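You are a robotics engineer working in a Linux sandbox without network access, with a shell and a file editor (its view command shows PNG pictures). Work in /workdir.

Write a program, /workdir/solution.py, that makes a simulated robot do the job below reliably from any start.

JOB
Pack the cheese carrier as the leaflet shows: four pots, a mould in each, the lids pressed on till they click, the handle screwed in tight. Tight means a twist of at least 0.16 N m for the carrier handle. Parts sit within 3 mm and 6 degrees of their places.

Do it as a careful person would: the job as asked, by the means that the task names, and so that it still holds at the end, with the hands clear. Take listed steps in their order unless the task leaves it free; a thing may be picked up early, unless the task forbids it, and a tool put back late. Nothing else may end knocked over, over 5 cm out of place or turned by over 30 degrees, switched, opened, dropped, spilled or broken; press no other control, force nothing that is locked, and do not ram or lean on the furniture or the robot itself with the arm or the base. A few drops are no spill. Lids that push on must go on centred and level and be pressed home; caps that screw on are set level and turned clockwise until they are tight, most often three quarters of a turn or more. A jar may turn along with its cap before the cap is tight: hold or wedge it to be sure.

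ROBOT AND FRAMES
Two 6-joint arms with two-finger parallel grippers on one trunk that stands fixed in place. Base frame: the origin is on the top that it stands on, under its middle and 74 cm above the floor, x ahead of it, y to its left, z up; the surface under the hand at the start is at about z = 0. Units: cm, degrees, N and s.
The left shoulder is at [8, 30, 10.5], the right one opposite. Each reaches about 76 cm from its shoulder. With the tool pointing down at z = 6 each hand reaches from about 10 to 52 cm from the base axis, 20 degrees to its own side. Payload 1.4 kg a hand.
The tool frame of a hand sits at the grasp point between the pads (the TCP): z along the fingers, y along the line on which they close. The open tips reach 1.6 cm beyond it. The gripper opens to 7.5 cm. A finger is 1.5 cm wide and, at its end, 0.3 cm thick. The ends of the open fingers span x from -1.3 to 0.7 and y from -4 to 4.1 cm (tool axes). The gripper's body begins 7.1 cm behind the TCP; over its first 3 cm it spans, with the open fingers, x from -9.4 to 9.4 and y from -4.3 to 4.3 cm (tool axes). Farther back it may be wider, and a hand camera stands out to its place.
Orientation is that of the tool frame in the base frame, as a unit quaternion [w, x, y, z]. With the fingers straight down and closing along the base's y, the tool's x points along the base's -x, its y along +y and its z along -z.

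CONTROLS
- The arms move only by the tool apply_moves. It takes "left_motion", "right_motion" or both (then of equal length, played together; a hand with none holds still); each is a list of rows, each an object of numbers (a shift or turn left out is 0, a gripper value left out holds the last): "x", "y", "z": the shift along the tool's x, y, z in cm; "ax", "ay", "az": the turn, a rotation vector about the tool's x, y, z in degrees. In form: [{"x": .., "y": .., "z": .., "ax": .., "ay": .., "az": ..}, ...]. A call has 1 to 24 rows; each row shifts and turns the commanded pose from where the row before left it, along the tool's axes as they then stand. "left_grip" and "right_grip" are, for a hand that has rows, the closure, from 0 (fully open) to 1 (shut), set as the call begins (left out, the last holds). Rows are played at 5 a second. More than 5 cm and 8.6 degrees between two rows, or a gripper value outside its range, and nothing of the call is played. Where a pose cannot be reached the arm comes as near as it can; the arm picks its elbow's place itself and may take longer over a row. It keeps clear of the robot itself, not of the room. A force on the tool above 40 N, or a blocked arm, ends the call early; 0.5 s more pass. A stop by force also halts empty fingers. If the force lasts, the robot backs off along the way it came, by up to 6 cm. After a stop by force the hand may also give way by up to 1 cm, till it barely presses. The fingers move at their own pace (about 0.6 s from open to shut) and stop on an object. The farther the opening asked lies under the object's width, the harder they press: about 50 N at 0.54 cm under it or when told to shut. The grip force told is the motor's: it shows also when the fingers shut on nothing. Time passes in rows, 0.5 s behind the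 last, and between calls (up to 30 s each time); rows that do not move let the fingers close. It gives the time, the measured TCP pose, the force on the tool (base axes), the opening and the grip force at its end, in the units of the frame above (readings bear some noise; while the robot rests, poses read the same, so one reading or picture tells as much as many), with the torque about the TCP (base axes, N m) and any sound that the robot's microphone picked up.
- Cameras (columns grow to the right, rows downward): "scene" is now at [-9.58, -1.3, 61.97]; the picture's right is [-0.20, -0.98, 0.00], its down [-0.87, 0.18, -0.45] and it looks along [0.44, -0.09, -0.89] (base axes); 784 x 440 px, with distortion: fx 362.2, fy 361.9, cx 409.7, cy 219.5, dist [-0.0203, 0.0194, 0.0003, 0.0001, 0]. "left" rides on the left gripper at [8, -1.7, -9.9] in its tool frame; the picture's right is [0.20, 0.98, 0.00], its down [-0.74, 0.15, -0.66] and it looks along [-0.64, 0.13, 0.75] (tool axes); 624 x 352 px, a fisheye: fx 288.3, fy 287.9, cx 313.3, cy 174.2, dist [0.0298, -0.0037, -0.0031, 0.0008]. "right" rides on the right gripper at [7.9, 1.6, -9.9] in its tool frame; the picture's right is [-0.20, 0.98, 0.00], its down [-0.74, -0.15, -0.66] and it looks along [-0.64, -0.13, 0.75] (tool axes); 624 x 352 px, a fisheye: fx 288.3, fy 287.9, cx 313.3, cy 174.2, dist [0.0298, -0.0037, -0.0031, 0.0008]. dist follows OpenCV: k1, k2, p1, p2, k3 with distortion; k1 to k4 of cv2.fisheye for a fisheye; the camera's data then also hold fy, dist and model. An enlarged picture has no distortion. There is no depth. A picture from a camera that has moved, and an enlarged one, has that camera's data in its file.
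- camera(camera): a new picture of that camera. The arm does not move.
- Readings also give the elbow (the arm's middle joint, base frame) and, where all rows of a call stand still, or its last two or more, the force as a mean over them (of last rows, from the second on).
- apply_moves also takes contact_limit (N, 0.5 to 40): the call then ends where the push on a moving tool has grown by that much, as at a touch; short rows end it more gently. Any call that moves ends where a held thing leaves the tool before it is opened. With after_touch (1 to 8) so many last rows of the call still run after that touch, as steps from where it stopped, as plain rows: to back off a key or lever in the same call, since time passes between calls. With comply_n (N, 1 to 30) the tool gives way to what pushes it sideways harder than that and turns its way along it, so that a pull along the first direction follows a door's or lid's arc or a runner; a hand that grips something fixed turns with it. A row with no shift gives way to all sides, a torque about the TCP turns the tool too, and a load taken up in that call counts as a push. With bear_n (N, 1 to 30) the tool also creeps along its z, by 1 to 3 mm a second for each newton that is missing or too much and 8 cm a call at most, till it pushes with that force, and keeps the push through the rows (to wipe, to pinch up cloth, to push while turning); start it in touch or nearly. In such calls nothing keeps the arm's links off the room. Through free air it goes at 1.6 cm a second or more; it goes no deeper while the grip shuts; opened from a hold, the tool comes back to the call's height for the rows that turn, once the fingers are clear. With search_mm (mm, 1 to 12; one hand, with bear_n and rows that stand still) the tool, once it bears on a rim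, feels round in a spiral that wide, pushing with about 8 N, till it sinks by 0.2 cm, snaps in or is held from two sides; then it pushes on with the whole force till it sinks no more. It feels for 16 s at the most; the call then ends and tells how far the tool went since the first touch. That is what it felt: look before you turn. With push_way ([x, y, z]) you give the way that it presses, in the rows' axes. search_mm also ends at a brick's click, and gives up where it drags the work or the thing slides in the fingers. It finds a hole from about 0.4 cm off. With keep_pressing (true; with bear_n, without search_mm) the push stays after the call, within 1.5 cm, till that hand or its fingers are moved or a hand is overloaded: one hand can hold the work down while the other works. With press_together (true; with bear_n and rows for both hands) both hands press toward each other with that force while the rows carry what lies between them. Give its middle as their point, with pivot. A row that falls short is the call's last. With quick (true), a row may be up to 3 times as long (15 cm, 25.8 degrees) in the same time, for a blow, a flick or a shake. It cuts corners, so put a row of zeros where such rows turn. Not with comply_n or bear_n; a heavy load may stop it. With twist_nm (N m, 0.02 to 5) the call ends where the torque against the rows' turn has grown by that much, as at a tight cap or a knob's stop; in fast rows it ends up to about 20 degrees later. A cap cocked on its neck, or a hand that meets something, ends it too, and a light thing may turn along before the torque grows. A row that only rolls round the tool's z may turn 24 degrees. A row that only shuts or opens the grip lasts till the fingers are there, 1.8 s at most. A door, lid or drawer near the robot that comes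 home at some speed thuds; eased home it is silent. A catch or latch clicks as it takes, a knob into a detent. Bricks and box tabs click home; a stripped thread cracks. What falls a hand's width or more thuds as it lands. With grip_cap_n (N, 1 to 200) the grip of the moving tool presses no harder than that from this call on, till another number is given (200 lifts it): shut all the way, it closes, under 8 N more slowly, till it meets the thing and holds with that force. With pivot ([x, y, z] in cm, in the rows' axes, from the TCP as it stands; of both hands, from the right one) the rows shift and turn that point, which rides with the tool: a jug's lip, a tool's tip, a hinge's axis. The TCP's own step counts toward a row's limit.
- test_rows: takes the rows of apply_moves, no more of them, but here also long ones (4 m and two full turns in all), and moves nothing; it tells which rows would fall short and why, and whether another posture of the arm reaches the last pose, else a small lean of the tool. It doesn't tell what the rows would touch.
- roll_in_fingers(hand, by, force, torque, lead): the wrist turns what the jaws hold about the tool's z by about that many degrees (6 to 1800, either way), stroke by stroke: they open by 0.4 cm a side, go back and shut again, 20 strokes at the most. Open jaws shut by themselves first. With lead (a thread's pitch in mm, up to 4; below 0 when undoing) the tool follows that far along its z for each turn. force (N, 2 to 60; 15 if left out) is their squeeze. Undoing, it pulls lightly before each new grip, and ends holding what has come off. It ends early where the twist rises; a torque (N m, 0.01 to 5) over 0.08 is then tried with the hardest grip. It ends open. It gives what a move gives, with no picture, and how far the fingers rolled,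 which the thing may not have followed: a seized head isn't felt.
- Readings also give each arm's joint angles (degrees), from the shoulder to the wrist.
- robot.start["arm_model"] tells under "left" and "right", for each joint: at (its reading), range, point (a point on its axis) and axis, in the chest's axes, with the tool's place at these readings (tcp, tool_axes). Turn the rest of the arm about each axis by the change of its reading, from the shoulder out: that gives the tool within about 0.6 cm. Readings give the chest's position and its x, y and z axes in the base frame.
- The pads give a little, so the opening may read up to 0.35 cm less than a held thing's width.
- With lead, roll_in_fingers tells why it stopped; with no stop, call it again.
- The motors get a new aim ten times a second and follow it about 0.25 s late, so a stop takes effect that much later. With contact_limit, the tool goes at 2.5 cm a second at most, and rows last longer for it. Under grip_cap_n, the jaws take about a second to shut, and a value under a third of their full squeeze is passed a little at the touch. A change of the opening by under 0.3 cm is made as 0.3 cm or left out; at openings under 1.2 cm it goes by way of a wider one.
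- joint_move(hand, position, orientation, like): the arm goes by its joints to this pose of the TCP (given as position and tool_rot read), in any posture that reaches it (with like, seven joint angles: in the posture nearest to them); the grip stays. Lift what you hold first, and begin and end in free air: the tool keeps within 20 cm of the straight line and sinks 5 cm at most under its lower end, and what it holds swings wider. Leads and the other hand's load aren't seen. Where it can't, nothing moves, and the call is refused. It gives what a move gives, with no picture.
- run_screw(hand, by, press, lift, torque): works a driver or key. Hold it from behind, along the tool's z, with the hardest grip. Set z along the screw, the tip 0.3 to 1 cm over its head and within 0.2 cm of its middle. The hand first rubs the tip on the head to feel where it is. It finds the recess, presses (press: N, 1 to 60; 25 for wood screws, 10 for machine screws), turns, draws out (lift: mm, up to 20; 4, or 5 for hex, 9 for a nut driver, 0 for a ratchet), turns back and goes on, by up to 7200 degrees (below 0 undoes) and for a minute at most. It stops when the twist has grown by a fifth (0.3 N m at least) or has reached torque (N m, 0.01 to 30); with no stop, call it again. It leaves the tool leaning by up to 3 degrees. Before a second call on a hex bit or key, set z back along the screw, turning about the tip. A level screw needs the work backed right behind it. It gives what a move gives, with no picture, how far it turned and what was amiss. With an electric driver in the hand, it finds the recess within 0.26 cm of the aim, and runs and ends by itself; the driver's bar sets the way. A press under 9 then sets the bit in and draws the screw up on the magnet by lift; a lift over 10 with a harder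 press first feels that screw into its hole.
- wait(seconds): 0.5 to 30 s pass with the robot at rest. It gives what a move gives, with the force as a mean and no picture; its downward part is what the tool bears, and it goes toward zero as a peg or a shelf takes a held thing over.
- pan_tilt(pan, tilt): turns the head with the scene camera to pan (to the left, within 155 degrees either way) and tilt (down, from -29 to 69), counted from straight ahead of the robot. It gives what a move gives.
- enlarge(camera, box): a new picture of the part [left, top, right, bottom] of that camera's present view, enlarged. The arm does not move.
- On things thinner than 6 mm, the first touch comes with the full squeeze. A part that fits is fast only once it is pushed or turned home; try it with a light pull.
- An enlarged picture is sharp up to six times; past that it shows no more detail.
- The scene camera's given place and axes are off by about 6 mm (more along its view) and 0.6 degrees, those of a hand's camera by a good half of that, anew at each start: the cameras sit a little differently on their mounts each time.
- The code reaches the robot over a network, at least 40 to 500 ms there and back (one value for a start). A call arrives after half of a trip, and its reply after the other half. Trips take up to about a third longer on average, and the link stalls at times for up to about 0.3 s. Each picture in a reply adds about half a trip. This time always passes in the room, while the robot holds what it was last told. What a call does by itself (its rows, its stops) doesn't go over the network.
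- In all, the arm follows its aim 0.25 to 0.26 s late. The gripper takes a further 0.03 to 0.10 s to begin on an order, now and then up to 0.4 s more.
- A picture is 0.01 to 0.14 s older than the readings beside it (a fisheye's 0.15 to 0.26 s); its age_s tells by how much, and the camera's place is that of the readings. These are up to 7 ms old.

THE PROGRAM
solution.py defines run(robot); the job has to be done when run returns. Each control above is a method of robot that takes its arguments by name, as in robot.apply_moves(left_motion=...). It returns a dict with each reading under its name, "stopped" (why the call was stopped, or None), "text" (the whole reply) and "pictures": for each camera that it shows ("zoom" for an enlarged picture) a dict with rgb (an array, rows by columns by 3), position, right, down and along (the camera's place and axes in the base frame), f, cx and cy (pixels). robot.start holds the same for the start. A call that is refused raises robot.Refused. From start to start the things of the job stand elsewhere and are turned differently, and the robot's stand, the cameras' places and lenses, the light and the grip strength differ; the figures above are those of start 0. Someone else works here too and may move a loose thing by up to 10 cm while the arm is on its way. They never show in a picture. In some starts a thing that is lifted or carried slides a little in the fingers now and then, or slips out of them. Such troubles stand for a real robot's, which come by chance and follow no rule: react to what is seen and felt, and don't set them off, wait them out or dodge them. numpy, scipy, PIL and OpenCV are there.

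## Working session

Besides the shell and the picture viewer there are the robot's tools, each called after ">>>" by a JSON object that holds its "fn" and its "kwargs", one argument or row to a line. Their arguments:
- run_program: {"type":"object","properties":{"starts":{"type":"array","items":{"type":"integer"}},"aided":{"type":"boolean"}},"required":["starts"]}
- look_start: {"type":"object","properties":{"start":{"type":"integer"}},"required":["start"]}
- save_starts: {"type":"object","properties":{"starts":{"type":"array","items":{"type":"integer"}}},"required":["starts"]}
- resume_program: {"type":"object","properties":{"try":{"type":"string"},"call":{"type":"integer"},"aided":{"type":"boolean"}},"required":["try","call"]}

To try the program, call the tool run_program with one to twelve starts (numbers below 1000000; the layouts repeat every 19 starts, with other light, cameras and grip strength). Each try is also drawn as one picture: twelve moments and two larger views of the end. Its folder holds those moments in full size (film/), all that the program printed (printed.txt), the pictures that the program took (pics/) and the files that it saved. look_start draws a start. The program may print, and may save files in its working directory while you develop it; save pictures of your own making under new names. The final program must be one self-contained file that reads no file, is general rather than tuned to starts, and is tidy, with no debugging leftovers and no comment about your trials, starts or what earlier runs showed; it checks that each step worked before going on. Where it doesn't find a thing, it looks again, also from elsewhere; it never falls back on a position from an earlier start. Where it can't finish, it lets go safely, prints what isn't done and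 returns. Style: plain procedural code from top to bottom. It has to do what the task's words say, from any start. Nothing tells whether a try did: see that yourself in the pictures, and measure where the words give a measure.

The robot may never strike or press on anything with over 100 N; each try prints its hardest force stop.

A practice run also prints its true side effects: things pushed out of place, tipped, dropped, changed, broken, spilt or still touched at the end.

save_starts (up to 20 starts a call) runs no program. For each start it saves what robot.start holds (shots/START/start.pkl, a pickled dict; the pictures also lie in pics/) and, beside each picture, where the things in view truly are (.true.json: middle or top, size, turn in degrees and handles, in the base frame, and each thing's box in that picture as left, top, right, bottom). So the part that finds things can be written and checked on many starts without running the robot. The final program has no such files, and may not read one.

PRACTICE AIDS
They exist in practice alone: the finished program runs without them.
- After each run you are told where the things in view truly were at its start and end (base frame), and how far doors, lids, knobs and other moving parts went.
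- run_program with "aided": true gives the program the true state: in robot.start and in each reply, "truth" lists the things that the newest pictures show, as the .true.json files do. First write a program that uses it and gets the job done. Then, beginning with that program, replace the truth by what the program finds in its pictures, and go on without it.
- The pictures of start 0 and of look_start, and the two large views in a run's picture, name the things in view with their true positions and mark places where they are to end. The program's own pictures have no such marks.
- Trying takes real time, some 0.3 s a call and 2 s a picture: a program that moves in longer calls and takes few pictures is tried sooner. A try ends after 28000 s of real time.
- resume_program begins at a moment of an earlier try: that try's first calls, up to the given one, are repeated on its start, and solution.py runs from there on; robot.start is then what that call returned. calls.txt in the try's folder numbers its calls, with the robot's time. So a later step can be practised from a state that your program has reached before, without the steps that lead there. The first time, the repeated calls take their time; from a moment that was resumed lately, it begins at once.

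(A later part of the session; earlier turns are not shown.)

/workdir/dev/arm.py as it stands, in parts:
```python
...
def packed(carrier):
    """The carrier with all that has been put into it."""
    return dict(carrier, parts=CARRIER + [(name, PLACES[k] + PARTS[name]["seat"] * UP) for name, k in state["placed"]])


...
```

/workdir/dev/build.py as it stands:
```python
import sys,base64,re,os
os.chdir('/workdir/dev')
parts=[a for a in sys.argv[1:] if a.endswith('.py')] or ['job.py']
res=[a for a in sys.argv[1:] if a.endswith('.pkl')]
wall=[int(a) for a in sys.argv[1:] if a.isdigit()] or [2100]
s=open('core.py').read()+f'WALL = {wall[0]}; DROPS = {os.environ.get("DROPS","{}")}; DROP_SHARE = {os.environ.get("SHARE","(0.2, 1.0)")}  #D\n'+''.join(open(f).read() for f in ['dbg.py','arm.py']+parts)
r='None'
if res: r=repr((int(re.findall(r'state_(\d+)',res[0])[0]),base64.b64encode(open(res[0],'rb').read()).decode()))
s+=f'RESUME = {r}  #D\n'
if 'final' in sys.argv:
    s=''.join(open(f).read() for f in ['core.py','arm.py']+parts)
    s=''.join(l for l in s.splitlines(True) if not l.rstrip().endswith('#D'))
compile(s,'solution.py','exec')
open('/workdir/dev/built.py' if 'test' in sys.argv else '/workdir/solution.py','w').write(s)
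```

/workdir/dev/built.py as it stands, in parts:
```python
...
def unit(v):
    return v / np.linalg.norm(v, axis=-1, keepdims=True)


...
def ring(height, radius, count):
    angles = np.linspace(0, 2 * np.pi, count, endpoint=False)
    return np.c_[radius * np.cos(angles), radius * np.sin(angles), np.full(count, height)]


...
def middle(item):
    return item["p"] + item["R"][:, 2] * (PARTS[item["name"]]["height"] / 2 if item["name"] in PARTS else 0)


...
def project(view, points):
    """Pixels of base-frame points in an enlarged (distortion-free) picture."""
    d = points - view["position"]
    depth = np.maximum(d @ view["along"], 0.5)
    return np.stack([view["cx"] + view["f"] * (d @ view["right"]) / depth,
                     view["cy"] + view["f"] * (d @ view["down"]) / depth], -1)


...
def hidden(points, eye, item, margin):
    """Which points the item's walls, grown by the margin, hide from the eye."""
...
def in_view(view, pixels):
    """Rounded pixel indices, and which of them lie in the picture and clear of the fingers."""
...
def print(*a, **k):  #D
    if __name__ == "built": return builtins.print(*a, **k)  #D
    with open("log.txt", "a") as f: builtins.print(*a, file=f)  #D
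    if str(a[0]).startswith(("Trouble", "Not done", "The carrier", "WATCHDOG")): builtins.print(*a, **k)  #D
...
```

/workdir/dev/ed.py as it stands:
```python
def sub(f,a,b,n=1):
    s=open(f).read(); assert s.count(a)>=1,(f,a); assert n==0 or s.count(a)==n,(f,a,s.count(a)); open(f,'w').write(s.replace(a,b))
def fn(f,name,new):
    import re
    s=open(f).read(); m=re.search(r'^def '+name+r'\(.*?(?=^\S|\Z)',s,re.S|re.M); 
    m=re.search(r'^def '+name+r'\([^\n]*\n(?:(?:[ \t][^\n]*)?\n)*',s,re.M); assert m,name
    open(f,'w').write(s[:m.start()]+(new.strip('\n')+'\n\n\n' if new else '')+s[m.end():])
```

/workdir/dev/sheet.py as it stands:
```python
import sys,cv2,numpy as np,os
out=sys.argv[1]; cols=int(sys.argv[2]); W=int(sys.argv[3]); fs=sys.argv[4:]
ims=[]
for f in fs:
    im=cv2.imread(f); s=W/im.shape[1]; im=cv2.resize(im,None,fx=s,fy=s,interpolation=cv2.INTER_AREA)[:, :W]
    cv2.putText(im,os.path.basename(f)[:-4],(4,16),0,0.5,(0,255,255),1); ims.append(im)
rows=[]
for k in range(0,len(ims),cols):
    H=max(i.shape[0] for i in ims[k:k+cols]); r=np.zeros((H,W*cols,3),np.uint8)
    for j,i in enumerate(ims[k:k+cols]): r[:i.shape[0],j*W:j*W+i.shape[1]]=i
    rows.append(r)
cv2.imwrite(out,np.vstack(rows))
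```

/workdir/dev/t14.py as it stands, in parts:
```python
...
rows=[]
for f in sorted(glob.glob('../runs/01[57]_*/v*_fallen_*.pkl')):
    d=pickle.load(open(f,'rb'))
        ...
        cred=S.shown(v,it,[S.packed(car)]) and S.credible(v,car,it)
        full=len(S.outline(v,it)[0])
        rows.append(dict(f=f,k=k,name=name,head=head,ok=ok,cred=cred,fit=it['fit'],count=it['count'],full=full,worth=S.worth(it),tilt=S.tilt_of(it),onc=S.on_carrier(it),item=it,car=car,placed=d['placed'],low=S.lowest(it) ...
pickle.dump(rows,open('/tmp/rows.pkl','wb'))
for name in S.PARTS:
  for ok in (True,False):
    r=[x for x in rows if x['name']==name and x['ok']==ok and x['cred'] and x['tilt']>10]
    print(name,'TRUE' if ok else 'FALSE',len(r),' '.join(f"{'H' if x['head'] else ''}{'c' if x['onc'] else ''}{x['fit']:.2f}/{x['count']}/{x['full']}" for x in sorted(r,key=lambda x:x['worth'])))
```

>>> {"fn": "run_program", "kwargs": {
  "starts": [232,236,246,249,251,255,258,261],
  "aided": true
}}

```text
start 232: the program ran to its end; ended at 895 s after 526 calls; force stops 0; side effects: none; picture: runs/018_start232/film.png
truly, at the start (base frame, cm): cheese carrier middle [32.3, -16.0, 1.9], turned -90.0 degrees; cheese pot middle [37.9, 25.1, 3.1], turned 147.0 degrees; cheese mould middle [39.8, -30.9, 3.2], turned -90.0 degrees; cheese pot middle [39.1, 15.7, 3.1], turned -90.0 degrees; cheese mould middle [39.8, -39.3, 3.2], turned -90.0 degrees; cheese pot middle [39.1, 7.3, 3.1], turned -90.0 degrees; cheese mould middle [39.8, -47.7, 3.2], turned -90.0 degrees; cheese pot middle [39.1, -1.1, 3.1], turned -90.0 degrees; cheese mould middle [39.8, -56.1, 3.2], turned -90.0 degrees; cheese lid middle [31.3, -30.9, 1.7], turned -90.0 degrees; cheese lid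 middle [25.0, -39.5, 1.7], turned -12.0 degrees; cheese lid middle [31.3, -47.7, 1.7], turned -90.0 degrees; cheese lid middle [31.3, -56.1, 1.7], turned -90.0 degrees; carrier handle middle [10.5, -48.3, 1.5], turned -115.0 degrees; blue t-shirt middle [56.9, 21.6, 3.3], its own corners (two of the hem, then the upper outer ends) [[50.4, 21.4, 0.1], [55.8, 21.0, 0.1], [60.5, 11.8, 0.1], [51.6, 28.9, 0.1]], the middle of its top edge [63.6, 20.5, 0.2], 18% lying open; steel tray middle [39.1, 11.5, 0.7], turned -90.0 degrees
truly, at the end (base frame, cm): cheese carrier middle [32.3, -16.0, 1.9], turned -90.0 degrees; cheese pot middle [28.0, -11.7, 3.9], turned 92.0 degrees; cheese mould middle [36.8, -11.7, 5.2], turned -53.0 degrees; cheese pot middle [28.0, -20.4, 3.9], turned -133.0 degrees; cheese mould middle [36.8, -20.6, 5.2], turned 2.0 degrees; cheese pot middle [36.8, -20.5, 3.9], turned -115.0 degrees; cheese mould middle [28.1, -11.7, 5.2], turned -25.0 degrees; cheese pot middle [36.8, -11.6, 3.9], turned -100.0 degrees; cheese mould middle [28.0, -20.5, 5.2], turned -30.0 degrees; cheese lid middle [36.8, -11.7, 8.5], turned -58.0 degrees; cheese lid middle [36.8, -20.6, 8.5], turned 24.0 degrees; cheese lid middle [28.1, -11.7, 8.5], turned -18.0 degrees; cheese lid middle [28.0, -20.5, 8.5], turned -25.0 degrees; carrier handle middle [32.3, -16.0, 8.3], turned -48.0 degrees; steel tray middle [31.8, -43.5, 0.7], turned -90.0 degrees; steel tray middle [39.1, 11.5, 0.7], turned -90.0 degrees
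Trouble: the pot slipped out of the fingers
Trouble: the carrier is no longer where it was seen
Trouble: the mould slipped out of the fingers
Trouble: the lid slipped out of the fingers
Trouble: the handle slipped out of the fingers
The carrier is packed.

start 236: the program ran to its end; ended at 797 s after 468 calls; force stops 0; side effects: none; picture: runs/018_start236/film.png
truly, at the start (base frame, cm): cheese carrier middle [32.3, 4.0, 1.9], turned -90.0 degrees; cheese pot middle [39.1, 44.1, 3.1], turned -90.0 degrees; cheese mould middle [39.8, -10.9, 3.2], turned -90.0 degrees; cheese pot middle [39.1, 35.7, 3.1], turned -90.0 degrees; cheese mould middle [39.8, -19.3, 3.2], turned -90.0 degrees; cheese pot middle [39.1, 27.3, 3.1], turned -90.0 degrees; cheese mould middle [39.8, -27.7, 3.2], turned -90.0 degrees; cheese pot middle [39.1, 18.9, 3.1], turned -90.0 degrees; cheese mould middle [39.8, -36.1, 3.2], turned -90.0 degrees; cheese lid middle [31.3, -10.9, 1.7], turned -90.0 degrees; cheese lid middle [31.3, -19.3, 1.7], turned -90.0 degrees; cheese lid middle [31.3, -27.7, 1.7], turned -90.0 degrees; cheese lid middle [31.3, -36.1, 1.7], turned -90.0 degrees; carrier handle middle [22.5, -37.2, 2.1], turned 173.0 degrees; steel tray middle [39.1, 31.5, 0.7], turned -90.0 degrees; steel tray middle [31.8, -23.5, 0.7], turned -90.0 degrees
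truly, at the end (base frame, cm): cheese carrier middle [32.3, 4.0, 1.9], turned -90.0 degrees; cheese pot middle [27.9, 8.5, 3.9], turned -154.0 degrees; cheese mould middle [36.9, 8.5, 5.2], turned -72.0 degrees; cheese pot middle [28.0, -0.3, 3.9], turned -168.0 degrees; cheese mould middle [27.9, 8.6, 5.2], turned -48.0 degrees; cheese pot middle [36.8, 8.4, 3.9], turned -120.0 degrees; cheese mould middle [36.9, -0.3, 5.2], turned -53.0 degrees; cheese pot middle [36.8, -0.4, 3.9], turned -116.0 degrees; cheese mould middle [28.0, -0.3, 5.2], turned -28.0 degrees; cheese lid middle [36.9, 8.5, 8.5], turned -76.0 degrees; cheese lid middle [27.9, 8.6, 8.5], turned -54.0 degrees; cheese lid middle [36.9, -0.3, 8.5], turned -52.0 degrees; cheese lid middle [28.0, -0.3, 8.5], turned -24.0 degrees; carrier handle middle [31.6, 11.0, 2.2], turned 171.0 degrees; steel tray middle [31.8, -23.5, 0.7], turned -90.0 degrees; steel tray middle [39.1, 31.5, 0.7], turned -90.0 degrees
Trouble: the mould slipped out of the fingers
Trouble: the lid slipped out of the fingers
Trouble: the handle slipped out of the fingers
Trouble: no handle is to be seen
Trouble: no handle is to be seen
Trouble: no handle is to be seen
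Trouble: no handle is to be seen
Not done: 1 handle

start 246: the program ran to its end; ended at 802 s after 469 calls; force stops 0; side effects: none; picture: runs/018_start246/film.png
truly, at the start (base frame, cm): cheese carrier middle [32.3, -16.0, 1.9], turned -90.0 degrees; cheese pot middle [37.1, 23.6, 3.1], turned -95.0 degrees; cheese mould middle [39.8, -30.9, 3.2], turned -90.0 degrees; cheese pot middle [39.1, 15.7, 3.1], turned -90.0 degrees; cheese mould middle [39.8, -39.3, 3.2], turned -90.0 degrees; cheese pot middle [39.1, 7.3, 3.1], turned -90.0 degrees; cheese mould middle [39.8, -47.7, 3.2], turned -90.0 degrees; cheese pot middle [39.1, -1.1, 3.1], turned -90.0 degrees; cheese mould middle [39.8, -56.1, 3.2], turned -90.0 degrees; cheese lid middle [31.3, -30.9, 1.7], turned -90.0 degrees; cheese lid middle [31.3, -39.3, 1.7], turned -90.0 degrees; cheese lid middle [25.4, -48.2, 1.7], turned 113.0 degrees; cheese lid middle [31.3, -56.1, 1.7], turned -90.0 degrees; carrier handle middle [4.6, -49.6, 1.5], turned -125.0 degrees; blue t-shirt middle [56.9, 21.6, 3.3], its own corners (two of the hem, then the upper outer ends) [[50.4, 21.4, 0.1], [55.8, 21.0, 0.1], [60.5, 11.8, 0.1], [51.6, 28.9, 0.1]], the middle of its top edge [63.6, 20.5, 0.2], 18% lying open; steel tray middle [39.1, 11.5, 0.7], turned -90.0 degrees
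truly, at the end (base frame, cm): cheese carrier middle [32.3, -16.0, 1.9], turned -90.0 degrees; cheese pot middle [28.0, -11.5, 3.9], turned -146.0 degrees; cheese mould middle [36.7, -11.4, 5.2], turned -58.0 degrees; cheese pot middle [36.7, -11.5, 3.9], turned -121.0 degrees; cheese mould middle [36.6, -20.3, 5.2], turned 2.0 degrees; cheese pot middle [27.9, -20.3, 3.9], turned -121.0 degrees; cheese mould middle [28.0, -11.4, 5.2], turned -22.0 degrees; cheese pot middle [36.7, -20.3, 3.9], turned -106.0 degrees; cheese mould middle [27.9, -20.3, 5.2], turned -28.0 degrees; cheese lid middle [36.7, -11.4, 8.5], turned -57.0 degrees; cheese lid middle [36.6, -20.3, 8.5], turned -52.0 degrees; cheese lid middle [28.0, -11.4, 8.5], turned -164.0 degrees; cheese lid middle [27.9, -20.3, 8.5], turned -12.0 degrees; carrier handle middle [32.3, -16.0, 8.3], turned -98.0 degrees; steel tray middle [31.8, -43.5, 0.7], turned -90.0 degrees; steel tray middle [39.0, 11.5, 0.7], turned -90.0 degrees
Trouble: the pot slipped out of the fingers
Trouble: the mould slipped out of the fingers
Trouble: the lid slipped out of the fingers
Trouble: the handle slipped out of the fingers
The carrier is packed.

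start 249: the program ran to its end; ended at 856 s after 567 calls; force stops 0; side effects: none; picture: runs/018_start249/film.png
truly, at the start (base frame, cm): cheese carrier middle [34.3, -15.4, 1.9], turned -91.0 degrees; cheese pot middle [39.1, 24.1, 3.1], turned -90.0 degrees; cheese mould middle [39.8, -30.9, 3.2], turned -90.0 degrees; cheese pot middle [37.7, 15.6, 3.1], turned 31.0 degrees; cheese mould middle [39.8, -39.3, 3.2], turned -90.0 degrees; cheese pot middle [39.1, 7.3, 3.1], turned -90.0 degrees; cheese mould middle [39.8, -47.7, 3.2], turned -90.0 degrees; cheese pot middle [39.1, -1.1, 3.1], turned -90.0 degrees; cheese mould middle [39.8, -56.1, 3.2], turned -90.0 degrees; cheese lid middle [31.3, -30.9, 1.7], turned -90.0 degrees; cheese lid middle [31.3, -39.3, 1.7], turned -90.0 degrees; cheese lid middle [25.4, -48.0, 1.7], turned 92.0 degrees; cheese lid middle [31.3, -56.1, 1.7], turned -90.0 degrees; carrier handle middle [3.5, -49.6, 1.5], turned -100.0 degrees; blue t-shirt middle [56.9, 21.6, 3.3], its own corners (two of the hem, then the upper outer ends) [[50.4, 21.4, 0.1], [55.8, 21.0, 0.1], [60.5, 11.8, 0.1], [51.6, 28.9, 0.1]], the middle of its top edge [63.6, 20.5, 0.2], 18% lying open; steel tray middle [39.1, 11.5, 0.7], turned -90.0 degrees
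truly, at the end (base frame, cm): cheese carrier middle [34.3, -15.4, 1.9], turned -91.0 degrees; cheese pot middle [29.9, -11.0, 3.9], turned -139.0 degrees; cheese mould middle [38.8, -11.0, 5.2], turned -59.0 degrees; cheese pot middle [38.8, -11.0, 3.9], turned 3.0 degrees; cheese mould middle [38.7, -20.0, 5.2], turned -56.0 degrees; cheese pot middle [30.0, -19.9, 3.9], turned -119.0 degrees; cheese mould middle [30.0, -11.0, 5.2], turned -23.0 degrees; cheese pot middle [38.7, -19.9, 3.9], turned 103.0 degrees; cheese mould middle [30.0, -19.8, 5.2], turned -28.0 degrees; cheese lid middle [38.8, -11.0, 8.5], turned -57.0 degrees; cheese lid middle [38.7, -20.0, 8.5], turned -49.0 degrees; cheese lid middle [30.0, -11.0, 8.5], turned 174.0 degrees; cheese lid middle [30.0, -19.8, 8.5], turned -20.0 degrees; carrier handle middle [34.3, -15.4, 8.3], turned 76.0 degrees; steel tray middle [31.8, -43.5, 0.7], turned -90.0 degrees; steel tray middle [39.1, 11.5, 0.7], turned -90.0 degrees
Trouble: the pot slipped out of the fingers
Trouble: the carrier is no longer where it was seen
Trouble: the pot slipped out of the fingers
Trouble: the left hand can't get at the pot
Trouble: the mould slipped out of the fingers
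Trouble: the lid slipped out of the fingers
Trouble: the handle slipped out of the fingers
The carrier is packed.

start 251: the program ran to its end; ended at 1428 s after 358 calls; force stops 0; side effects: none; picture: runs/018_start251/film.png
truly, at the start (base frame, cm): cheese carrier middle [32.3, -16.0, 1.9], turned -90.0 degrees; cheese pot middle [37.9, 25.1, 3.1], turned 147.0 degrees; cheese mould middle [39.8, -30.9, 3.2], turned -90.0 degrees; cheese pot middle [39.1, 15.7, 3.1], turned -90.0 degrees; cheese mould middle [39.8, -39.3, 3.2], turned -90.0 degrees; cheese pot middle [39.1, 7.3, 3.1], turned -90.0 degrees; cheese mould middle [39.8, -47.7, 3.2], turned -90.0 degrees; cheese pot middle [39.1, -1.1, 3.1], turned -90.0 degrees; cheese mould middle [39.8, -56.1, 3.2], turned -90.0 degrees; cheese lid middle [31.3, -30.9, 1.7], turned -90.0 degrees; cheese lid middle [25.0, -39.5, 1.7], turned -12.0 degrees; cheese lid middle [31.3, -47.7, 1.7], turned -90.0 degrees; cheese lid middle [31.3, -56.1, 1.7], turned -90.0 degrees; carrier handle middle [10.5, -48.3, 1.5], turned -115.0 degrees; blue t-shirt middle [56.9, 21.6, 3.3], its own corners (two of the hem, then the upper outer ends) [[50.4, 21.4, 0.1], [55.8, 21.0, 0.1], [60.5, 11.8, 0.1], [51.6, 28.9, 0.1]], the middle of its top edge [63.6, 20.5, 0.2], 18% lying open; steel tray middle [39.1, 11.5, 0.7], turned -90.0 degrees
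truly, at the end (base frame, cm): cheese carrier middle [32.3, -16.0, 1.9], turned -90.0 degrees; cheese pot middle [28.0, -11.7, 3.9], turned 92.0 degrees; cheese mould middle [36.9, -11.7, 5.2], turned -26.0 degrees; cheese pot middle [27.8, -20.5, 3.9], turned -133.0 degrees; cheese mould middle [36.6, -20.3, 5.2], turned -62.0 degrees; cheese pot middle [36.6, -20.3, 3.9], turned -113.0 degrees; cheese mould middle [30.4, -26.5, 3.6], turned 40.0 degrees; cheese pot middle [36.8, -11.6, 3.9], turned -116.0 degrees; cheese mould middle [28.0, -11.8, 5.2], turned -14.0 degrees; cheese lid middle [31.2, -31.1, 1.7], turned -90.0 degrees; cheese lid middle [25.0, -39.5, 1.7], turned -12.0 degrees; cheese lid middle [31.3, -47.7, 1.7], turned -90.0 degrees; cheese lid middle [31.3, -56.1, 1.7], turned -90.0 degrees; carrier handle middle [10.5, -48.3, 1.5], turned -115.0 degrees; steel tray middle [31.8, -43.5, 0.7], turned -90.0 degrees; steel tray middle [39.1, 11.5, 0.7], turned -90.0 degrees
Trouble: the pot slipped out of the fingers
Trouble: the mould slipped out of the fingers
Trouble: no mould is to be seen
Trouble: no mould is to be seen
Trouble: no mould is to be seen
Trouble: no mould is to be seen
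Not done: 1 mould, 4 lid, 1 handle

start 255: the program ran to its end; ended at 693 s after 452 calls; force stops 0; side effects: none; picture: runs/018_start255/film.png
truly, at the start (base frame, cm): cheese carrier middle [32.3, 4.0, 1.9], turned -90.0 degrees; cheese pot middle [39.1, 44.1, 3.1], turned -90.0 degrees; cheese mould middle [39.8, -10.9, 3.2], turned -90.0 degrees; cheese pot middle [39.1, 35.7, 3.1], turned -90.0 degrees; cheese mould middle [39.8, -19.3, 3.2], turned -90.0 degrees; cheese pot middle [39.1, 27.3, 3.1], turned -90.0 degrees; cheese mould middle [39.8, -27.7, 3.2], turned -90.0 degrees; cheese pot middle [39.1, 18.9, 3.1], turned -90.0 degrees; cheese mould middle [39.8, -36.1, 3.2], turned -90.0 degrees; cheese lid middle [31.3, -10.9, 1.7], turned -90.0 degrees; cheese lid middle [31.3, -19.3, 1.7], turned -90.0 degrees; cheese lid middle [31.3, -27.7, 1.7], turned -90.0 degrees; cheese lid middle [31.3, -36.1, 1.7], turned -90.0 degrees; carrier handle middle [22.5, -37.2, 2.1], turned 173.0 degrees; steel tray middle [39.1, 31.5, 0.7], turned -90.0 degrees; steel tray middle [31.8, -23.5, 0.7], turned -90.0 degrees
truly, at the end (base frame, cm): cheese carrier middle [32.3, 4.0, 1.9], turned -90.0 degrees; cheese pot middle [28.0, 8.5, 3.9], turned -157.0 degrees; cheese mould middle [36.8, 8.5, 5.2], turned -68.0 degrees; cheese pot middle [36.8, 8.5, 3.9], turned -135.0 degrees; cheese mould middle [28.0, 8.5, 5.2], turned -49.0 degrees; cheese pot middle [27.9, -0.3, 3.9], turned -136.0 degrees; cheese mould middle [36.8, -0.3, 5.2], turned -50.0 degrees; cheese pot middle [36.8, -0.3, 3.9], turned -116.0 degrees; cheese mould middle [27.9, -0.2, 5.2], turned -26.0 degrees; cheese lid middle [36.8, 8.5, 8.5], turned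 -76.0 degrees; cheese lid middle [28.0, 8.5, 8.5], turned -54.0 degrees; cheese lid middle [36.8, -0.3, 8.5], turned -57.0 degrees; cheese lid middle [27.9, -0.2, 8.5], turned -38.0 degrees; carrier handle middle [32.3, 4.0, 8.3], turned 15.0 degrees; steel tray middle [31.8, -23.5, 0.7], turned -90.0 degrees; steel tray middle [39.1, 31.5, 0.7], turned -90.0 degrees
Trouble: the pot slipped out of the fingers
Trouble: the mould slipped out of the fingers
Trouble: the lid slipped out of the fingers
Trouble: the handle slipped out of the fingers
The carrier is packed.

start 258: the program ran to its end; ended at 875 s after 526 calls; force stops 0; side effects: none; picture: runs/018_start258/film.png
truly, at the start (base frame, cm): cheese carrier middle [32.7, -5.9, 1.9], turned -91.0 degrees; cheese pot middle [37.8, 33.4, 3.1], turned 29.0 degrees; cheese mould middle [39.8, -20.9, 3.2], turned -90.0 degrees; cheese pot middle [39.1, 25.7, 3.1], turned -90.0 degrees; cheese mould middle [39.8, -29.3, 3.2], turned -90.0 degrees; cheese pot middle [39.1, 17.3, 3.1], turned -90.0 degrees; cheese mould middle [39.8, -37.7, 3.2], turned -90.0 degrees; cheese pot middle [39.1, 8.9, 3.1], turned -90.0 degrees; cheese mould middle [39.8, -46.1, 3.2], turned -90.0 degrees; cheese lid middle [31.3, -20.9, 1.7], turned -90.0 degrees; cheese lid middle [31.3, -29.3, 1.7], turned -90.0 degrees; cheese lid middle [31.3, -37.7, 1.7], turned -90.0 degrees; cheese lid middle [31.3, -46.1, 1.7], turned -90.0 degrees; carrier handle middle [9.8, -46.7, 1.5], turned -100.0 degrees; steel tray middle [39.1, 21.5, 0.7], turned -90.0 degrees; steel tray middle [31.8, -33.5, 0.7], turned -90.0 degrees
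truly, at the end (base frame, cm): cheese carrier middle [32.7, -5.9, 1.9], turned -91.0 degrees; cheese pot middle [28.4, -1.4, 3.9], turned -37.0 degrees; cheese mould middle [37.2, -1.4, 5.2], turned -64.0 degrees; cheese pot middle [28.1, -10.3, 3.9], turned -140.0 degrees; cheese mould middle [37.2, -10.3, 5.2], turned -62.0 degrees; cheese pot middle [37.2, -10.4, 3.9], turned -123.0 degrees; cheese mould middle [28.3, -1.3, 5.2], turned -24.0 degrees; cheese pot middle [37.2, -1.5, 3.9], turned -116.0 degrees; cheese mould middle [28.1, -10.2, 5.2], turned -14.0 degrees; cheese lid middle [37.2, -1.4, 8.5], turned -68.0 degrees; cheese lid middle [37.2, -10.3, 8.5], turned -58.0 degrees; cheese lid middle [28.3, -1.3, 8.5], turned -20.0 degrees; cheese lid middle [28.1, -10.2, 8.5], turned -17.0 degrees; carrier handle middle [33.9, -12.6, 3.3], turned 19.0 degrees; steel tray middle [31.8, -33.5, 0.7], turned -90.0 degrees; steel tray middle [39.1, 21.5, 0.7], turned -90.0 degrees
Trouble: the pot slipped out of the fingers
Trouble: the fingers did not close on the pot
Trouble: the fingers did not close on the pot
Trouble: the fingers did not close on the pot
Trouble: the mould slipped out of the fingers
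Trouble: the lid slipped out of the fingers
Trouble: the lid slipped out of the fingers
Trouble: the handle slipped out of the fingers
Trouble: the handle slipped out of the fingers
Trouble: no handle is to be seen
Trouble: no handle is to be seen
Trouble: no handle is to be seen
Trouble: no handle is to be seen
Not done: 1 handle

start 261: the program ran to its end; ended at 644 s after 440 calls; force stops 0; side effects: none; picture: runs/018_start261/film.png
truly, at the start (base frame, cm): cheese carrier middle [34.0, 4.4, 1.9], turned -90.0 degrees; cheese pot middle [39.1, 44.1, 3.1], turned -90.0 degrees; cheese mould middle [39.8, -10.9, 3.2], turned -90.0 degrees; cheese pot middle [39.1, 35.7, 3.1], turned -90.0 degrees; cheese mould middle [39.8, -19.3, 3.2], turned -90.0 degrees; cheese pot middle [38.2, 26.3, 3.1], turned 103.0 degrees; cheese mould middle [39.8, -27.7, 3.2], turned -90.0 degrees; cheese pot middle [39.1, 18.9, 3.1], turned -90.0 degrees; cheese mould middle [39.8, -36.1, 3.2], turned -90.0 degrees; cheese lid middle [31.3, -10.9, 1.7], turned -90.0 degrees; cheese lid middle [31.3, -19.3, 1.7], turned -90.0 degrees; cheese lid middle [32.7, -28.3, 1.7], turned 174.0 degrees; cheese lid middle [31.3, -36.1, 1.7], turned -90.0 degrees; carrier handle middle [17.8, -25.4, 1.8], turned -122.0 degrees; steel tray middle [39.1, 31.5, 0.7], turned -90.0 degrees; steel tray middle [31.8, -23.5, 0.7], turned -90.0 degrees
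truly, at the end (base frame, cm): cheese carrier middle [34.0, 4.4, 1.9], turned -90.0 degrees; cheese pot middle [29.7, 8.9, 3.9], turned -152.0 degrees; cheese mould middle [38.4, 8.9, 5.2], turned -71.0 degrees; cheese pot middle [29.6, 0.1, 3.9], turned -151.0 degrees; cheese mould middle [29.8, 8.9, 5.2], turned -56.0 degrees; cheese pot middle [38.4, 8.8, 3.9], turned 77.0 degrees; cheese mould middle [38.4, 0.1, 5.2], turned -51.0 degrees; cheese pot middle [38.4, 0.0, 3.9], turned -98.0 degrees; cheese mould middle [29.6, 0.2, 5.2], turned -28.0 degrees; cheese lid middle [38.4, 8.9, 8.5], turned -78.0 degrees; cheese lid middle [29.8, 8.9, 8.5], turned -57.0 degrees; cheese lid middle [38.4, 0.1, 8.5], turned -147.0 degrees; cheese lid middle [29.6, 0.2, 8.5], turned -24.0 degrees; carrier handle middle [34.0, 4.4, 8.3], turned -74.0 degrees; steel tray middle [31.8, -23.5, 0.7], turned -90.0 degrees; steel tray middle [39.1, 31.5, 0.7], turned -90.0 degrees
Trouble: the mould slipped out of the fingers
Trouble: the lid slipped out of the fingers
Trouble: the handle slipped out of the fingers
The carrier is packed.
```

```bash
cd /workdir/runs; for s in 236 251 258; do echo == $s; d=018_start$s; n=$(grep -n "slipped" $d/log.txt | tail -1 | cut -d: -f1); tail -n +$n $d/log.txt | grep -E "GONE|Trouble|fallen_|inspect|check" | head -17 | cut -c1-175; done
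```

```text
== 236
Trouble: the handle slipped out of the fingers
    v323 check [32.6   5.5   2.84] [0.01 0.05 1.  ] fit 0.29/103; [33.03  4.63  0.88] [0. 0. 1.] fit 0.72/969
    v325 fallen_handle [42.77 17.18  6.56] [ 0.79  0.38 -0.47] fit 0.67/79; [52.86 26.37  4.74] [-0.83 -0.54  0.11] fit 0.59/111; [39.46 12.99  6.99] [ 0.53  0.85 -0.08] fit 0
    v328 fallen_handle [41.14  5.83  6.69] [0.74 0.02 0.67] fit 0.56/94; [43.12 -5.75 14.77] [ 0.48 -0.35 -0.8 ] fit 0.53/90; [41.9  -5.65  8.85] [ 0.78 -0.45 -0.44] fit 0.52/
    v331 fallen_handle [41.08  5.81  6.76] [0.74 0.02 0.68] fit 0.53/96; [42.77 -5.7  15.07] [ 0.47 -0.4  -0.78] fit 0.52/94; [41.75 -5.65  9.  ] [ 0.78 -0.45 -0.44] fit 0.51/
    v334 fallen_handle [54.18 19.17  9.  ] [-0.53 -0.   -0.85] fit 0.63/78; [51.01 12.95  0.54] [-0.04  0.99  0.09] fit 0.54/120; [25.33 13.07  9.94] [ 0.51  0.08 -0.86] fit 0
    v337 fallen_handle [46.84  6.89  2.13] [ 0.8  -0.01  0.6 ] fit 0.55/103; [42.91 -5.69 14.95] [ 0.47 -0.41 -0.78] fit 0.53/102; [41.41 -5.62  9.34] [ 0.78 -0.45 -0.44] fit 
    v341 fallen_handle [56.12  6.93  6.52] [-0.75 -0.1   0.66] fit 0.75/33; [41.1   5.82  6.73] [0.74 0.02 0.67] fit 0.52/93; [46.47  2.24  5.09] [0.84 0.39 0.38] fit 0.29/112
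    v343 fallen_handle [ 31.49 -48.21  14.01] [ 0.31 -0.51 -0.8 ] fit 0.39/45; [ 33.7  -46.5    9.67] [ 0.3  -0.56 -0.77] fit 0.31/63; [ 45.2  -66.61   5.88] [-0.46  0.77 -0.4
    v345 fallen_handle [ 48.97 -17.24   2.55] [-0.04  0.96  0.26] fit 0.59/68; [47.15 -6.61  9.84] [ 0.42  0.2  -0.88] fit 0.53/106; [46.22 -4.92  2.78] [-0.26 -0.69  0.68] fi
    v347 fallen_handle [42.46  8.24  4.53] [ 0.55 -0.12  0.83] fit 0.70/108; [36.77 10.32 11.52] [ 0.52  0.75 -0.42] fit 0.82/39; [40.62  5.08  6.09] [-0.53  0.45  0.71] fit 0
    v349 fallen_handle 
    v351 fallen_handle [ 27.43 -37.7    5.25] [ 0.02 -0.89  0.45] fit 0.39/115; [ 23.75 -45.66   7.91] [-0.26  0.69  0.68] fit 0.33/76; [ 16.44 -46.01   6.5 ] [0.83 0.37 0.41]
    v353 fallen_handle [ 23.31 -44.58   9.47] [ 0.49 -0.43 -0.76] fit 0.39/31; [ 23.2  -51.7    6.45] [-0.24  0.66  0.71] fit 0.43/69; [ 37.93 -66.77   6.54] [-0.57  0.52  0.6
    v355 fallen_handle [ 15.54 -45.17  14.33] [ 0.5  -0.31 -0.81] fit 0.31/64; [ 15.59 -48.26   2.08] [0.14 0.36 0.92] fit 0.25/124
    v357 fallen_handle [ 29.43 -47.54   6.72] [ 0.03 -0.99  0.12] fit 0.44/117; [ 29.5  -56.54   9.82] [ 0.41 -0.36 -0.84] fit 0.29/57
Trouble: no handle is to be seen
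== 251
Trouble: the mould slipped out of the fingers
    v168 fallen_mould [ 35.18 -12.94   3.9 ] [0.02 0.   1.  ] fit 0.75/174; [ 43.24 -27.26   8.07] [-0.05  1.    0.04] fit 0.97/71; [ 40.15 -20.18   8.04] [-0.99 -0.16  0.02] 
    v171 fallen_mould [ 35.98 -20.51   3.03] [0.01 0.   1.  ] fit 0.95/159; [ 35.16 -11.58   4.4 ] [ 0.02 -0.04  1.  ] fit 0.89/117; [ 28.3  -24.3    3.76] [ 0.52 -0.83  0.21]
    v174 fallen_mould [ 34.98 -11.6    4.58] [ 0.02 -0.04  1.  ] fit 0.81/112; [  3.94 -72.85   3.28] [0.97 0.25 0.03] fit 0.67/99; [26.48 -3.87  8.65] [ 0.01 -1.    0.06] fit
    v177 fallen_mould [ 35.89 -11.83   3.26] [ 0.02 -0.02  1.  ] fit 0.93/149; [ 35.14 -20.01   3.7 ] [ 0.03 -0.04  1.  ] fit 0.82/166; [47.77 -0.77  5.94] [-0.05  1.    0.03]
    v180 fallen_mould [ 35.22 -11.6    4.35] [ 0.02 -0.04  1.  ] fit 0.94/115; [ 28.22 -24.26   3.87] [ 0.51 -0.83  0.21] fit 0.90/105; [ 39.54 -20.71   4.16] [-0.75  0.03  0.
    v184 fallen_mould [ 28.33 -24.32   3.73] [ 0.51 -0.83  0.2 ] fit 0.88/107; [ 27.96 -66.51   4.87] [-0.86 -0.5   0.03] fit 0.69/113; [ 50.84 -54.35   9.58] [-0.56  0.25 -0.
    v188 inspect [ 28.73 -24.46   3.7 ] [ 0.52 -0.83  0.21] fit 0.86/99
    v188 fallen_mould [ 28.74 -24.45   3.68] [ 0.52 -0.83  0.2 ] fit 0.85/105; [ 30.09 -31.11   9.78] [ 0.56  0.57 -0.6 ] fit 0.48/99; [ 29.26 -20.23   9.86] [ 0.   -0.9  -0.4
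    GONE mould [ 29.67 -26.49   4.26] 78.3
    v190 fallen_mould [ 39.25 -19.51   4.25] [-0.64 -0.23  0.74] fit 0.85/97; [ 28.86 -24.45   3.77] [ 0.53 -0.82  0.2 ] fit 0.96/112; [51.83 -8.98  3.19] [-0.55  0.79  0.26] 
    v192 inspect [ 28.76 -24.52   3.69] [ 0.52 -0.83  0.2 ] fit 0.85/98
    v192 fallen_mould [ 33.58 -29.1   10.52] [-0.61 -0.   -0.79] fit 0.51/76; [ 27.51 -22.27   6.27] [ 0.54 -0.69 -0.47] fit 0.46/98; [ 26.13 -27.35  10.32] [ 0.57 -0.   -0.82
    GONE mould [ 30.25 -26.58   4.28] 78.57
    v194 fallen_mould [42.74 -2.49  8.75] [-0.7   0.   -0.71] fit 0.89/81; [ 34.47 -12.65  10.96] [ 0.58  0.01 -0.81] fit 0.69/101; [32.59 11.29  4.66] [ 0.63 -0.11  0.77] fit
    v196 fallen_mould [38.96 -6.23 10.31] [-0.59  0.   -0.81] fit 0.81/127; [  4.61 -24.72   4.58] [ 1.    0.01 -0.  ] fit 0.70/66; [ 32.37 -29.02  -0.17] [-0.4   0.45  0.8 ] 
    v198 fallen_mould [ 35.71 -11.87   3.18] [ 0.08 -0.04  1.  ] fit 0.82/148; [ 40.23 -56.57  -0.83] [ 0.08 -0.11  0.99] fit 0.80/128; [ 40.49 -10.19   9.43] [-0.87 -0.38 -0.
== 258
Trouble: the handle slipped out of the fingers
    v385 fallen_handle [55.52  6.    5.07] [-0.28 -0.84  0.46] fit 0.74/83; [48.77 -0.02  2.46] [ 0.1  -0.4   0.91] fit 0.61/120; [ 37.27 -15.38   0.37] [-0.54  0.42  0.73] fi
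    v388 fallen_handle [ 41.   -12.83   9.54] [ 0.76 -0.49 -0.43] fit 0.54/92; [ 34.76 -16.16   2.43] [0.   1.   0.04] fit 0.40/84; [30.48  2.76  7.34] [ 0.   -1.    0.02] fit
    v391 fallen_handle [ 34.56 -16.01   2.87] [-0.07  1.    0.04] fit 0.51/83; [30.25  2.85  7.81] [ 0.05 -0.99 -0.1 ] fit 0.47/82; [24.4  -9.62  2.19] [0.84 0.33 0.43] fit 0.
    v396 inspect [ 35.55 -17.19   2.81] [-0.35  0.93  0.11] fit 0.77/96
    v396 fallen_handle [ 33.59 -16.99   6.06] [ 0.02  0.91 -0.41] fit 0.35/88; [ 28.81 -12.13  10.18] [ 0.45  0.39 -0.8 ] fit 0.26/53; [39.3  -6.55  9.54] [-0.54 -0.02 -0.84] 
    GONE handle [ 33.75 -11.5    2.31] 86.3
    v399 fallen_handle [ 36.38 -16.03   1.89] [-0.26  0.96  0.13] fit 0.55/83; [ 41.29 -12.87   9.25] [ 0.76 -0.49 -0.42] fit 0.54/95; [ 40.24 -12.48  16.98] [ 0.49 -0.34 -0.8
    v403 fallen_handle 
    v405 fallen_handle 
    v409 inspect [ 35.55 -17.29   2.77] [-0.34  0.93  0.11] fit 0.84/90
    v409 fallen_handle [ 29.07 -11.9   10.02] [ 0.45  0.38 -0.81] fit 0.38/38; [39.08 -5.12  5.99] [ 0.68 -0.05  0.73] fit 0.39/109; [ 34.83 -18.41   6.67] [-0.21  0.97 -0.11]
    GONE handle [ 33.95 -12.28   3.22] 83.51
    v411 fallen_handle [52.58  7.88  9.55] [-0.69  0.11 -0.72] fit 0.53/112; [ 40.96 -19.38  13.52] [ 0.61  0.06 -0.79] fit 0.39/98; [ 50.38 -13.17  14.14] [-0.28 -0.54 -0.8 ]
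    v413 fallen_handle [ 36.83 -16.12   0.99] [ 0.46 -0.29  0.84] fit 0.43/88
    v415 fallen_handle 
    v417 fallen_handle 
```

```bash
cd /workdir/runs; python ../dev/sheet.py /tmp/s.jpg 3 520 018_start251/v188_inspect.jpg 018_start251/v190_fallen_mould.jpg 018_start251/v171_fallen_mould.jpg 018_start258/v396_inspect.jpg 018_start258/v391_fallen_handle.jpg 018_start258/v385_fallen_handle.jpg 018_start236/v334_fallen_handle.jpg 018_start236/v323_check.jpg 018_start236/v347_fallen_handle.jpg; grep -E "v334" 018_start236/log.txt | cut -c1-400
```

```text
    v334 loose_handle [32.15  5.64  1.88] [-0.17  0.99 -0.  ] fit 0.67/64; [50.52 12.81  1.12] [0.01 1.   0.02] fit 0.48/124; [24.73  6.32  1.82] [0.54 0.84 0.01] fit 0.30/83; [49.04  7.04  1.77] [0.03 1.   0.01] fit 0.34/121; [39.77 15.85  1.92] [-0.99 -0.13 -0.01] fit 0.32/140
    v334 fallen_handle [54.18 19.17  9.  ] [-0.53 -0.   -0.85] fit 0.63/78; [51.01 12.95  0.54] [-0.04  0.99  0.09] fit 0.54/120; [25.33 13.07  9.94] [ 0.51  0.08 -0.86] fit 0.61/60; [40.27  6.33  6.23] [0.75 0.   0.66] fit 0.50/110; [37.45 12.86  9.52] [-0.75  0.16 -0.64] fit 0.61/119; [43.25 16.41 11.8 ] [ 0.29  0.55 -0.78] fit 0.46/105
```

View /tmp/s.jpg

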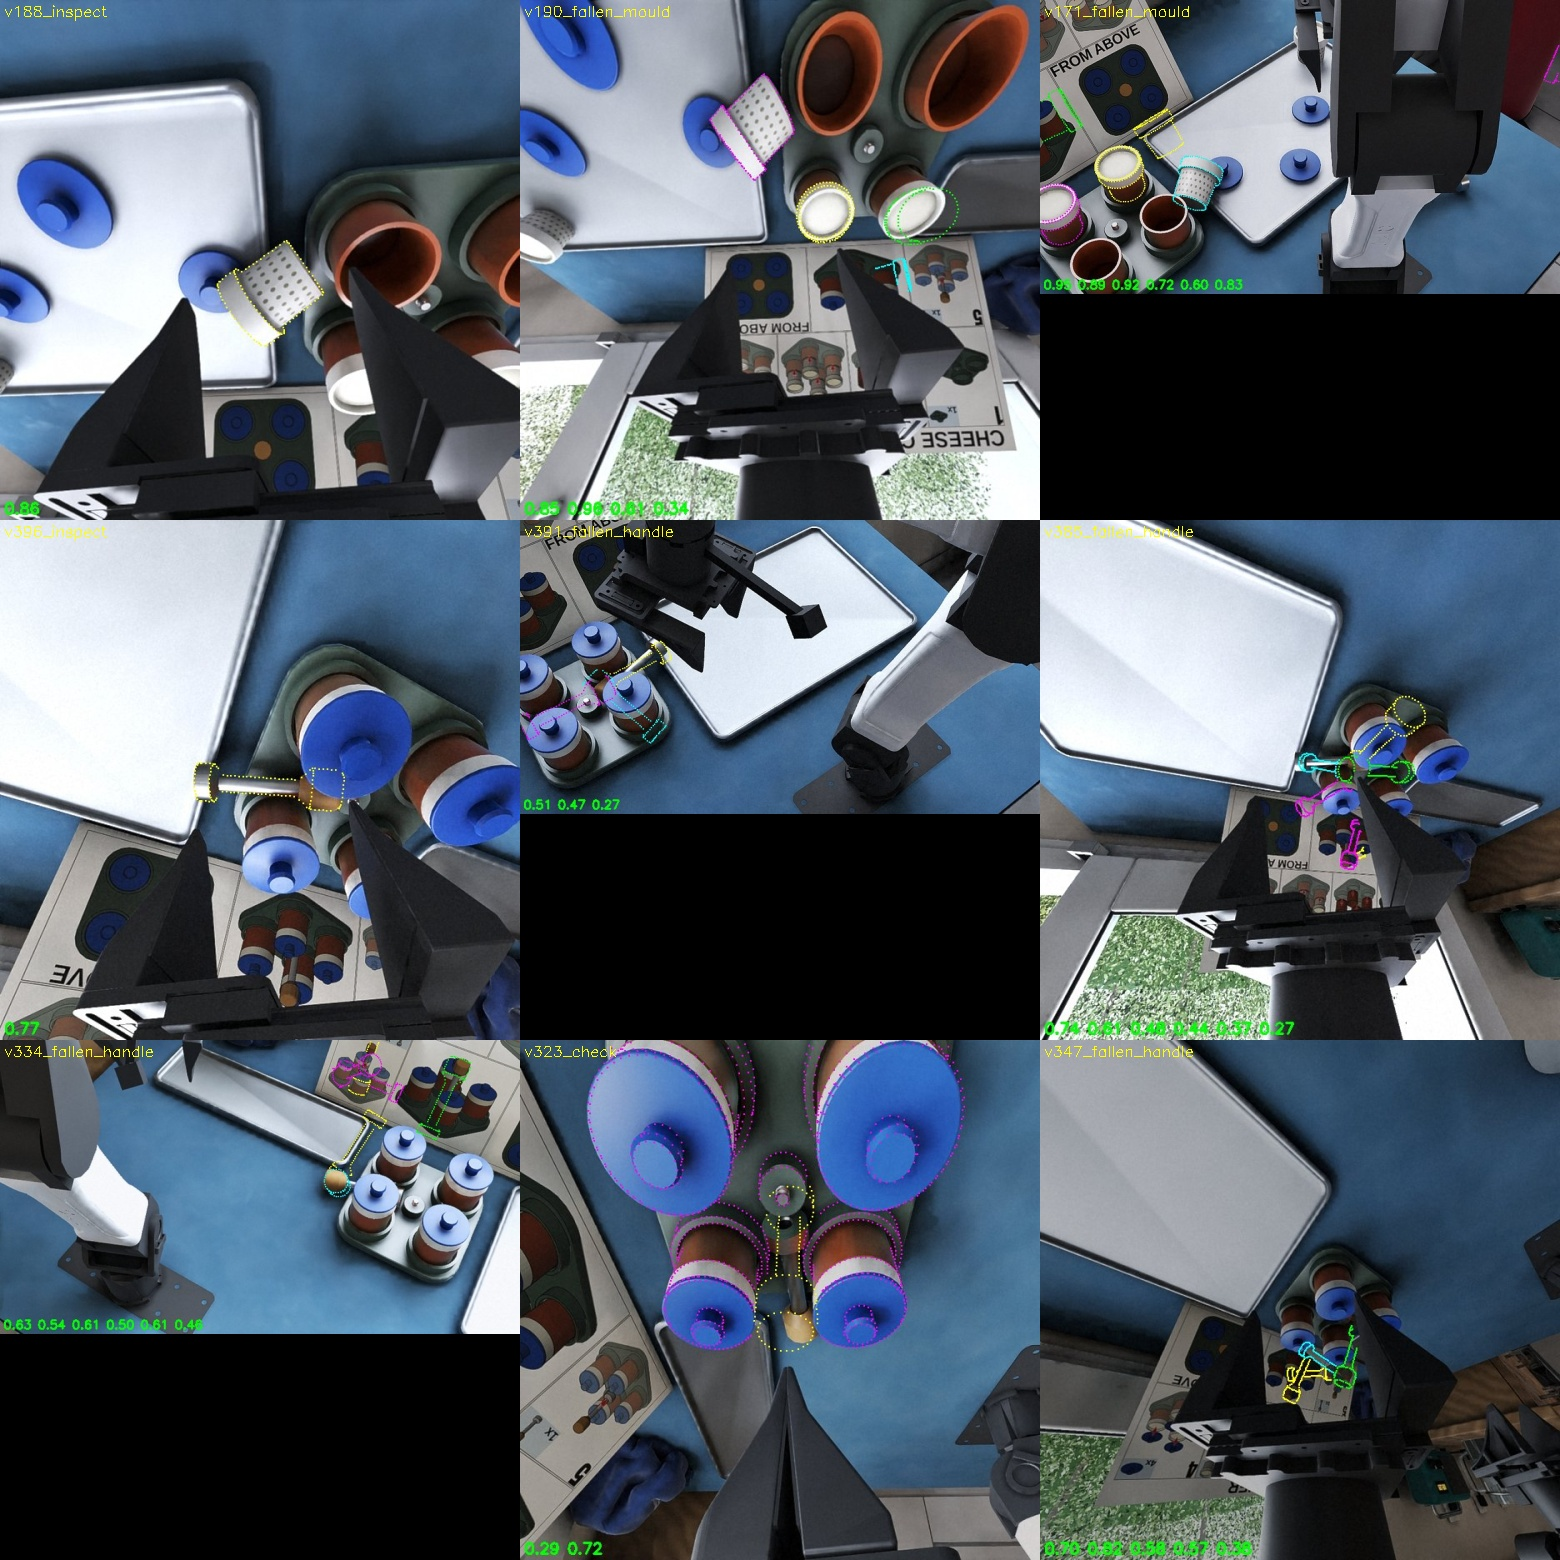

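```bash
cd /workdir/dev; sed -i 's/01\[57\]_/01[578]_/; s/v\*_fallen_\*.pkl/v*_fallen_mould.pkl/' t14.py; python - <<'E'
from ed import *
s=open('t14.py').read()
s=s.replace("        full=len(","""        rg=np.vstack([S.ring(z,2.08+z*0.05,24) for z in (0.8,1.5,2.2,2.9)]); W=rg@it['R'].T+it['p']; nr=S.unit(rg*[1,1,0])@it['R'].T
        facing=(nr*S.unit(v['position']-W)).sum(1)>0.4
        u,vv,seen=S.in_view(v,S.project(v,W)); seen&=facing&~S.hidden(W,v['position'],it,-0.06)&~S.hidden(W,v['position'],S.packed(car),0.)
        sc=v['f']/((S.middle(it)-v['position'])@v['along']); g=np.log(v['rgb'].astype(np.float32).mean(2)+10)
        g1=cv2.GaussianBlur(g,(0,0),max(0.07*sc,.8)); kk=int(0.45*sc)|1; bh=cv2.morphologyEx(g1,cv2.MORPH_BLACKHAT,np.ones((kk,kk),np.uint8)); dots=cv2.dilate(bh,np.ones((int(.6*sc)|1,)*2,np.uint8))
        tex=float(np.percentile(dots[vv,u][seen],25)) if seen.sum()>3 else -1
        gap=float(np.percentile(v['gaps'].min(0)[vv,u][seen],75))/sc if seen.sum()>3 else 9
        full=len(""").replace("rows.append(dict(","rows.append(dict(tex=tex,gap=gap,ns=int(seen.sum()),")
s=s[:s.index('for name in S.PARTS:\n  for ok')]+'''
for ok in (True,False):
    r=[x for x in rows if x['ok']==ok and x['fit']>0.62 and x['worth']>15 and x['tilt']>10 and (ok or x['ns']>3 and x['tex']>0.025)]
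    print('TRUE' if ok else 'FALSE',len(r),' '.join(f"{'H' if x['head'] else ''}{x['worth']:.0f}:{x['tex']:.2f}/{x['gap']:.2f}/{x['ns']}" for x in sorted(r,key=lambda x:x['tex'])))
print(len([x for x in rows if not x['ok'] and x['fit']>0.62 and x['worth']>15 and x['tilt']>10]))
'''
open('t19.py','w').write(s)
E
python build.py test; python t19.py | cut -c1-2500
```

```text
BEGAN 08:52:16
TRUE 25 69:-1.00/9.00/0 46:0.03/0.22/28 18:0.04/0.11/32 49:0.05/0.26/32 51:0.06/0.30/32 56:0.09/0.39/28 20:0.09/0.12/29 H48:0.15/0.11/32 H50:0.16/0.11/32 H42:0.16/0.08/32 H49:0.16/0.16/32 H47:0.16/0.12/32 H28:0.17/0.11/36 H51:0.19/0.11/32 H49:0.19/0.11/32 H49:0.19/0.11/32 H46:0.19/0.08/32 H53:0.20/0.08/36 42:0.25/0.16/32 60:0.25/0.17/32 57:0.26/0.17/32 64:0.27/0.14/32 63:0.27/0.19/36 63:0.29/0.14/32 H72:0.30/0.08/24
FALSE 49 18:0.03/0.40/32 34:0.03/0.33/19 41:0.03/0.42/18 20:0.03/0.37/14 26:0.03/0.31/16 29:0.03/0.58/21 H30:0.03/0.50/22 H28:0.03/0.45/21 36:0.03/0.34/15 26:0.03/0.20/20 24:0.03/0.32/8 H25:0.03/0.53/21 H17:0.04/0.16/20 25:0.04/0.22/24 25:0.04/0.32/5 H36:0.04/0.37/36 25:0.04/0.31/16 23:0.04/0.23/20 18:0.05/0.27/18 31:0.05/0.26/13 32:0.05/0.39/12 34:0.05/0.15/10 H32:0.05/0.10/9 27:0.05/0.20/32 H19:0.06/0.48/10 H24:0.06/0.16/9 H25:0.07/0.09/9 25:0.07/0.33/18 22:0.07/0.23/18 H26:0.08/0.15/7 H22:0.08/0.39/5 15:0.08/0.44/10 H20:0.08/0.16/24 H24:0.09/0.31/6 23:0.09/0.37/19 28:0.09/0.41/32 H27:0.10/0.34/6 H27:0.10/0.29/6 24:0.12/0.22/15 H17:0.12/0.28/28 H21:0.13/0.21/15 H21:0.14/0.21/24 H24:0.14/0.30/6 H18:0.14/0.19/28 H19:0.19/0.20/32 H27:0.21/0.11/8 H26:0.24/0.19/16 H24:0.30/0.19/16 H24:1.22/0.09/4
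248
```

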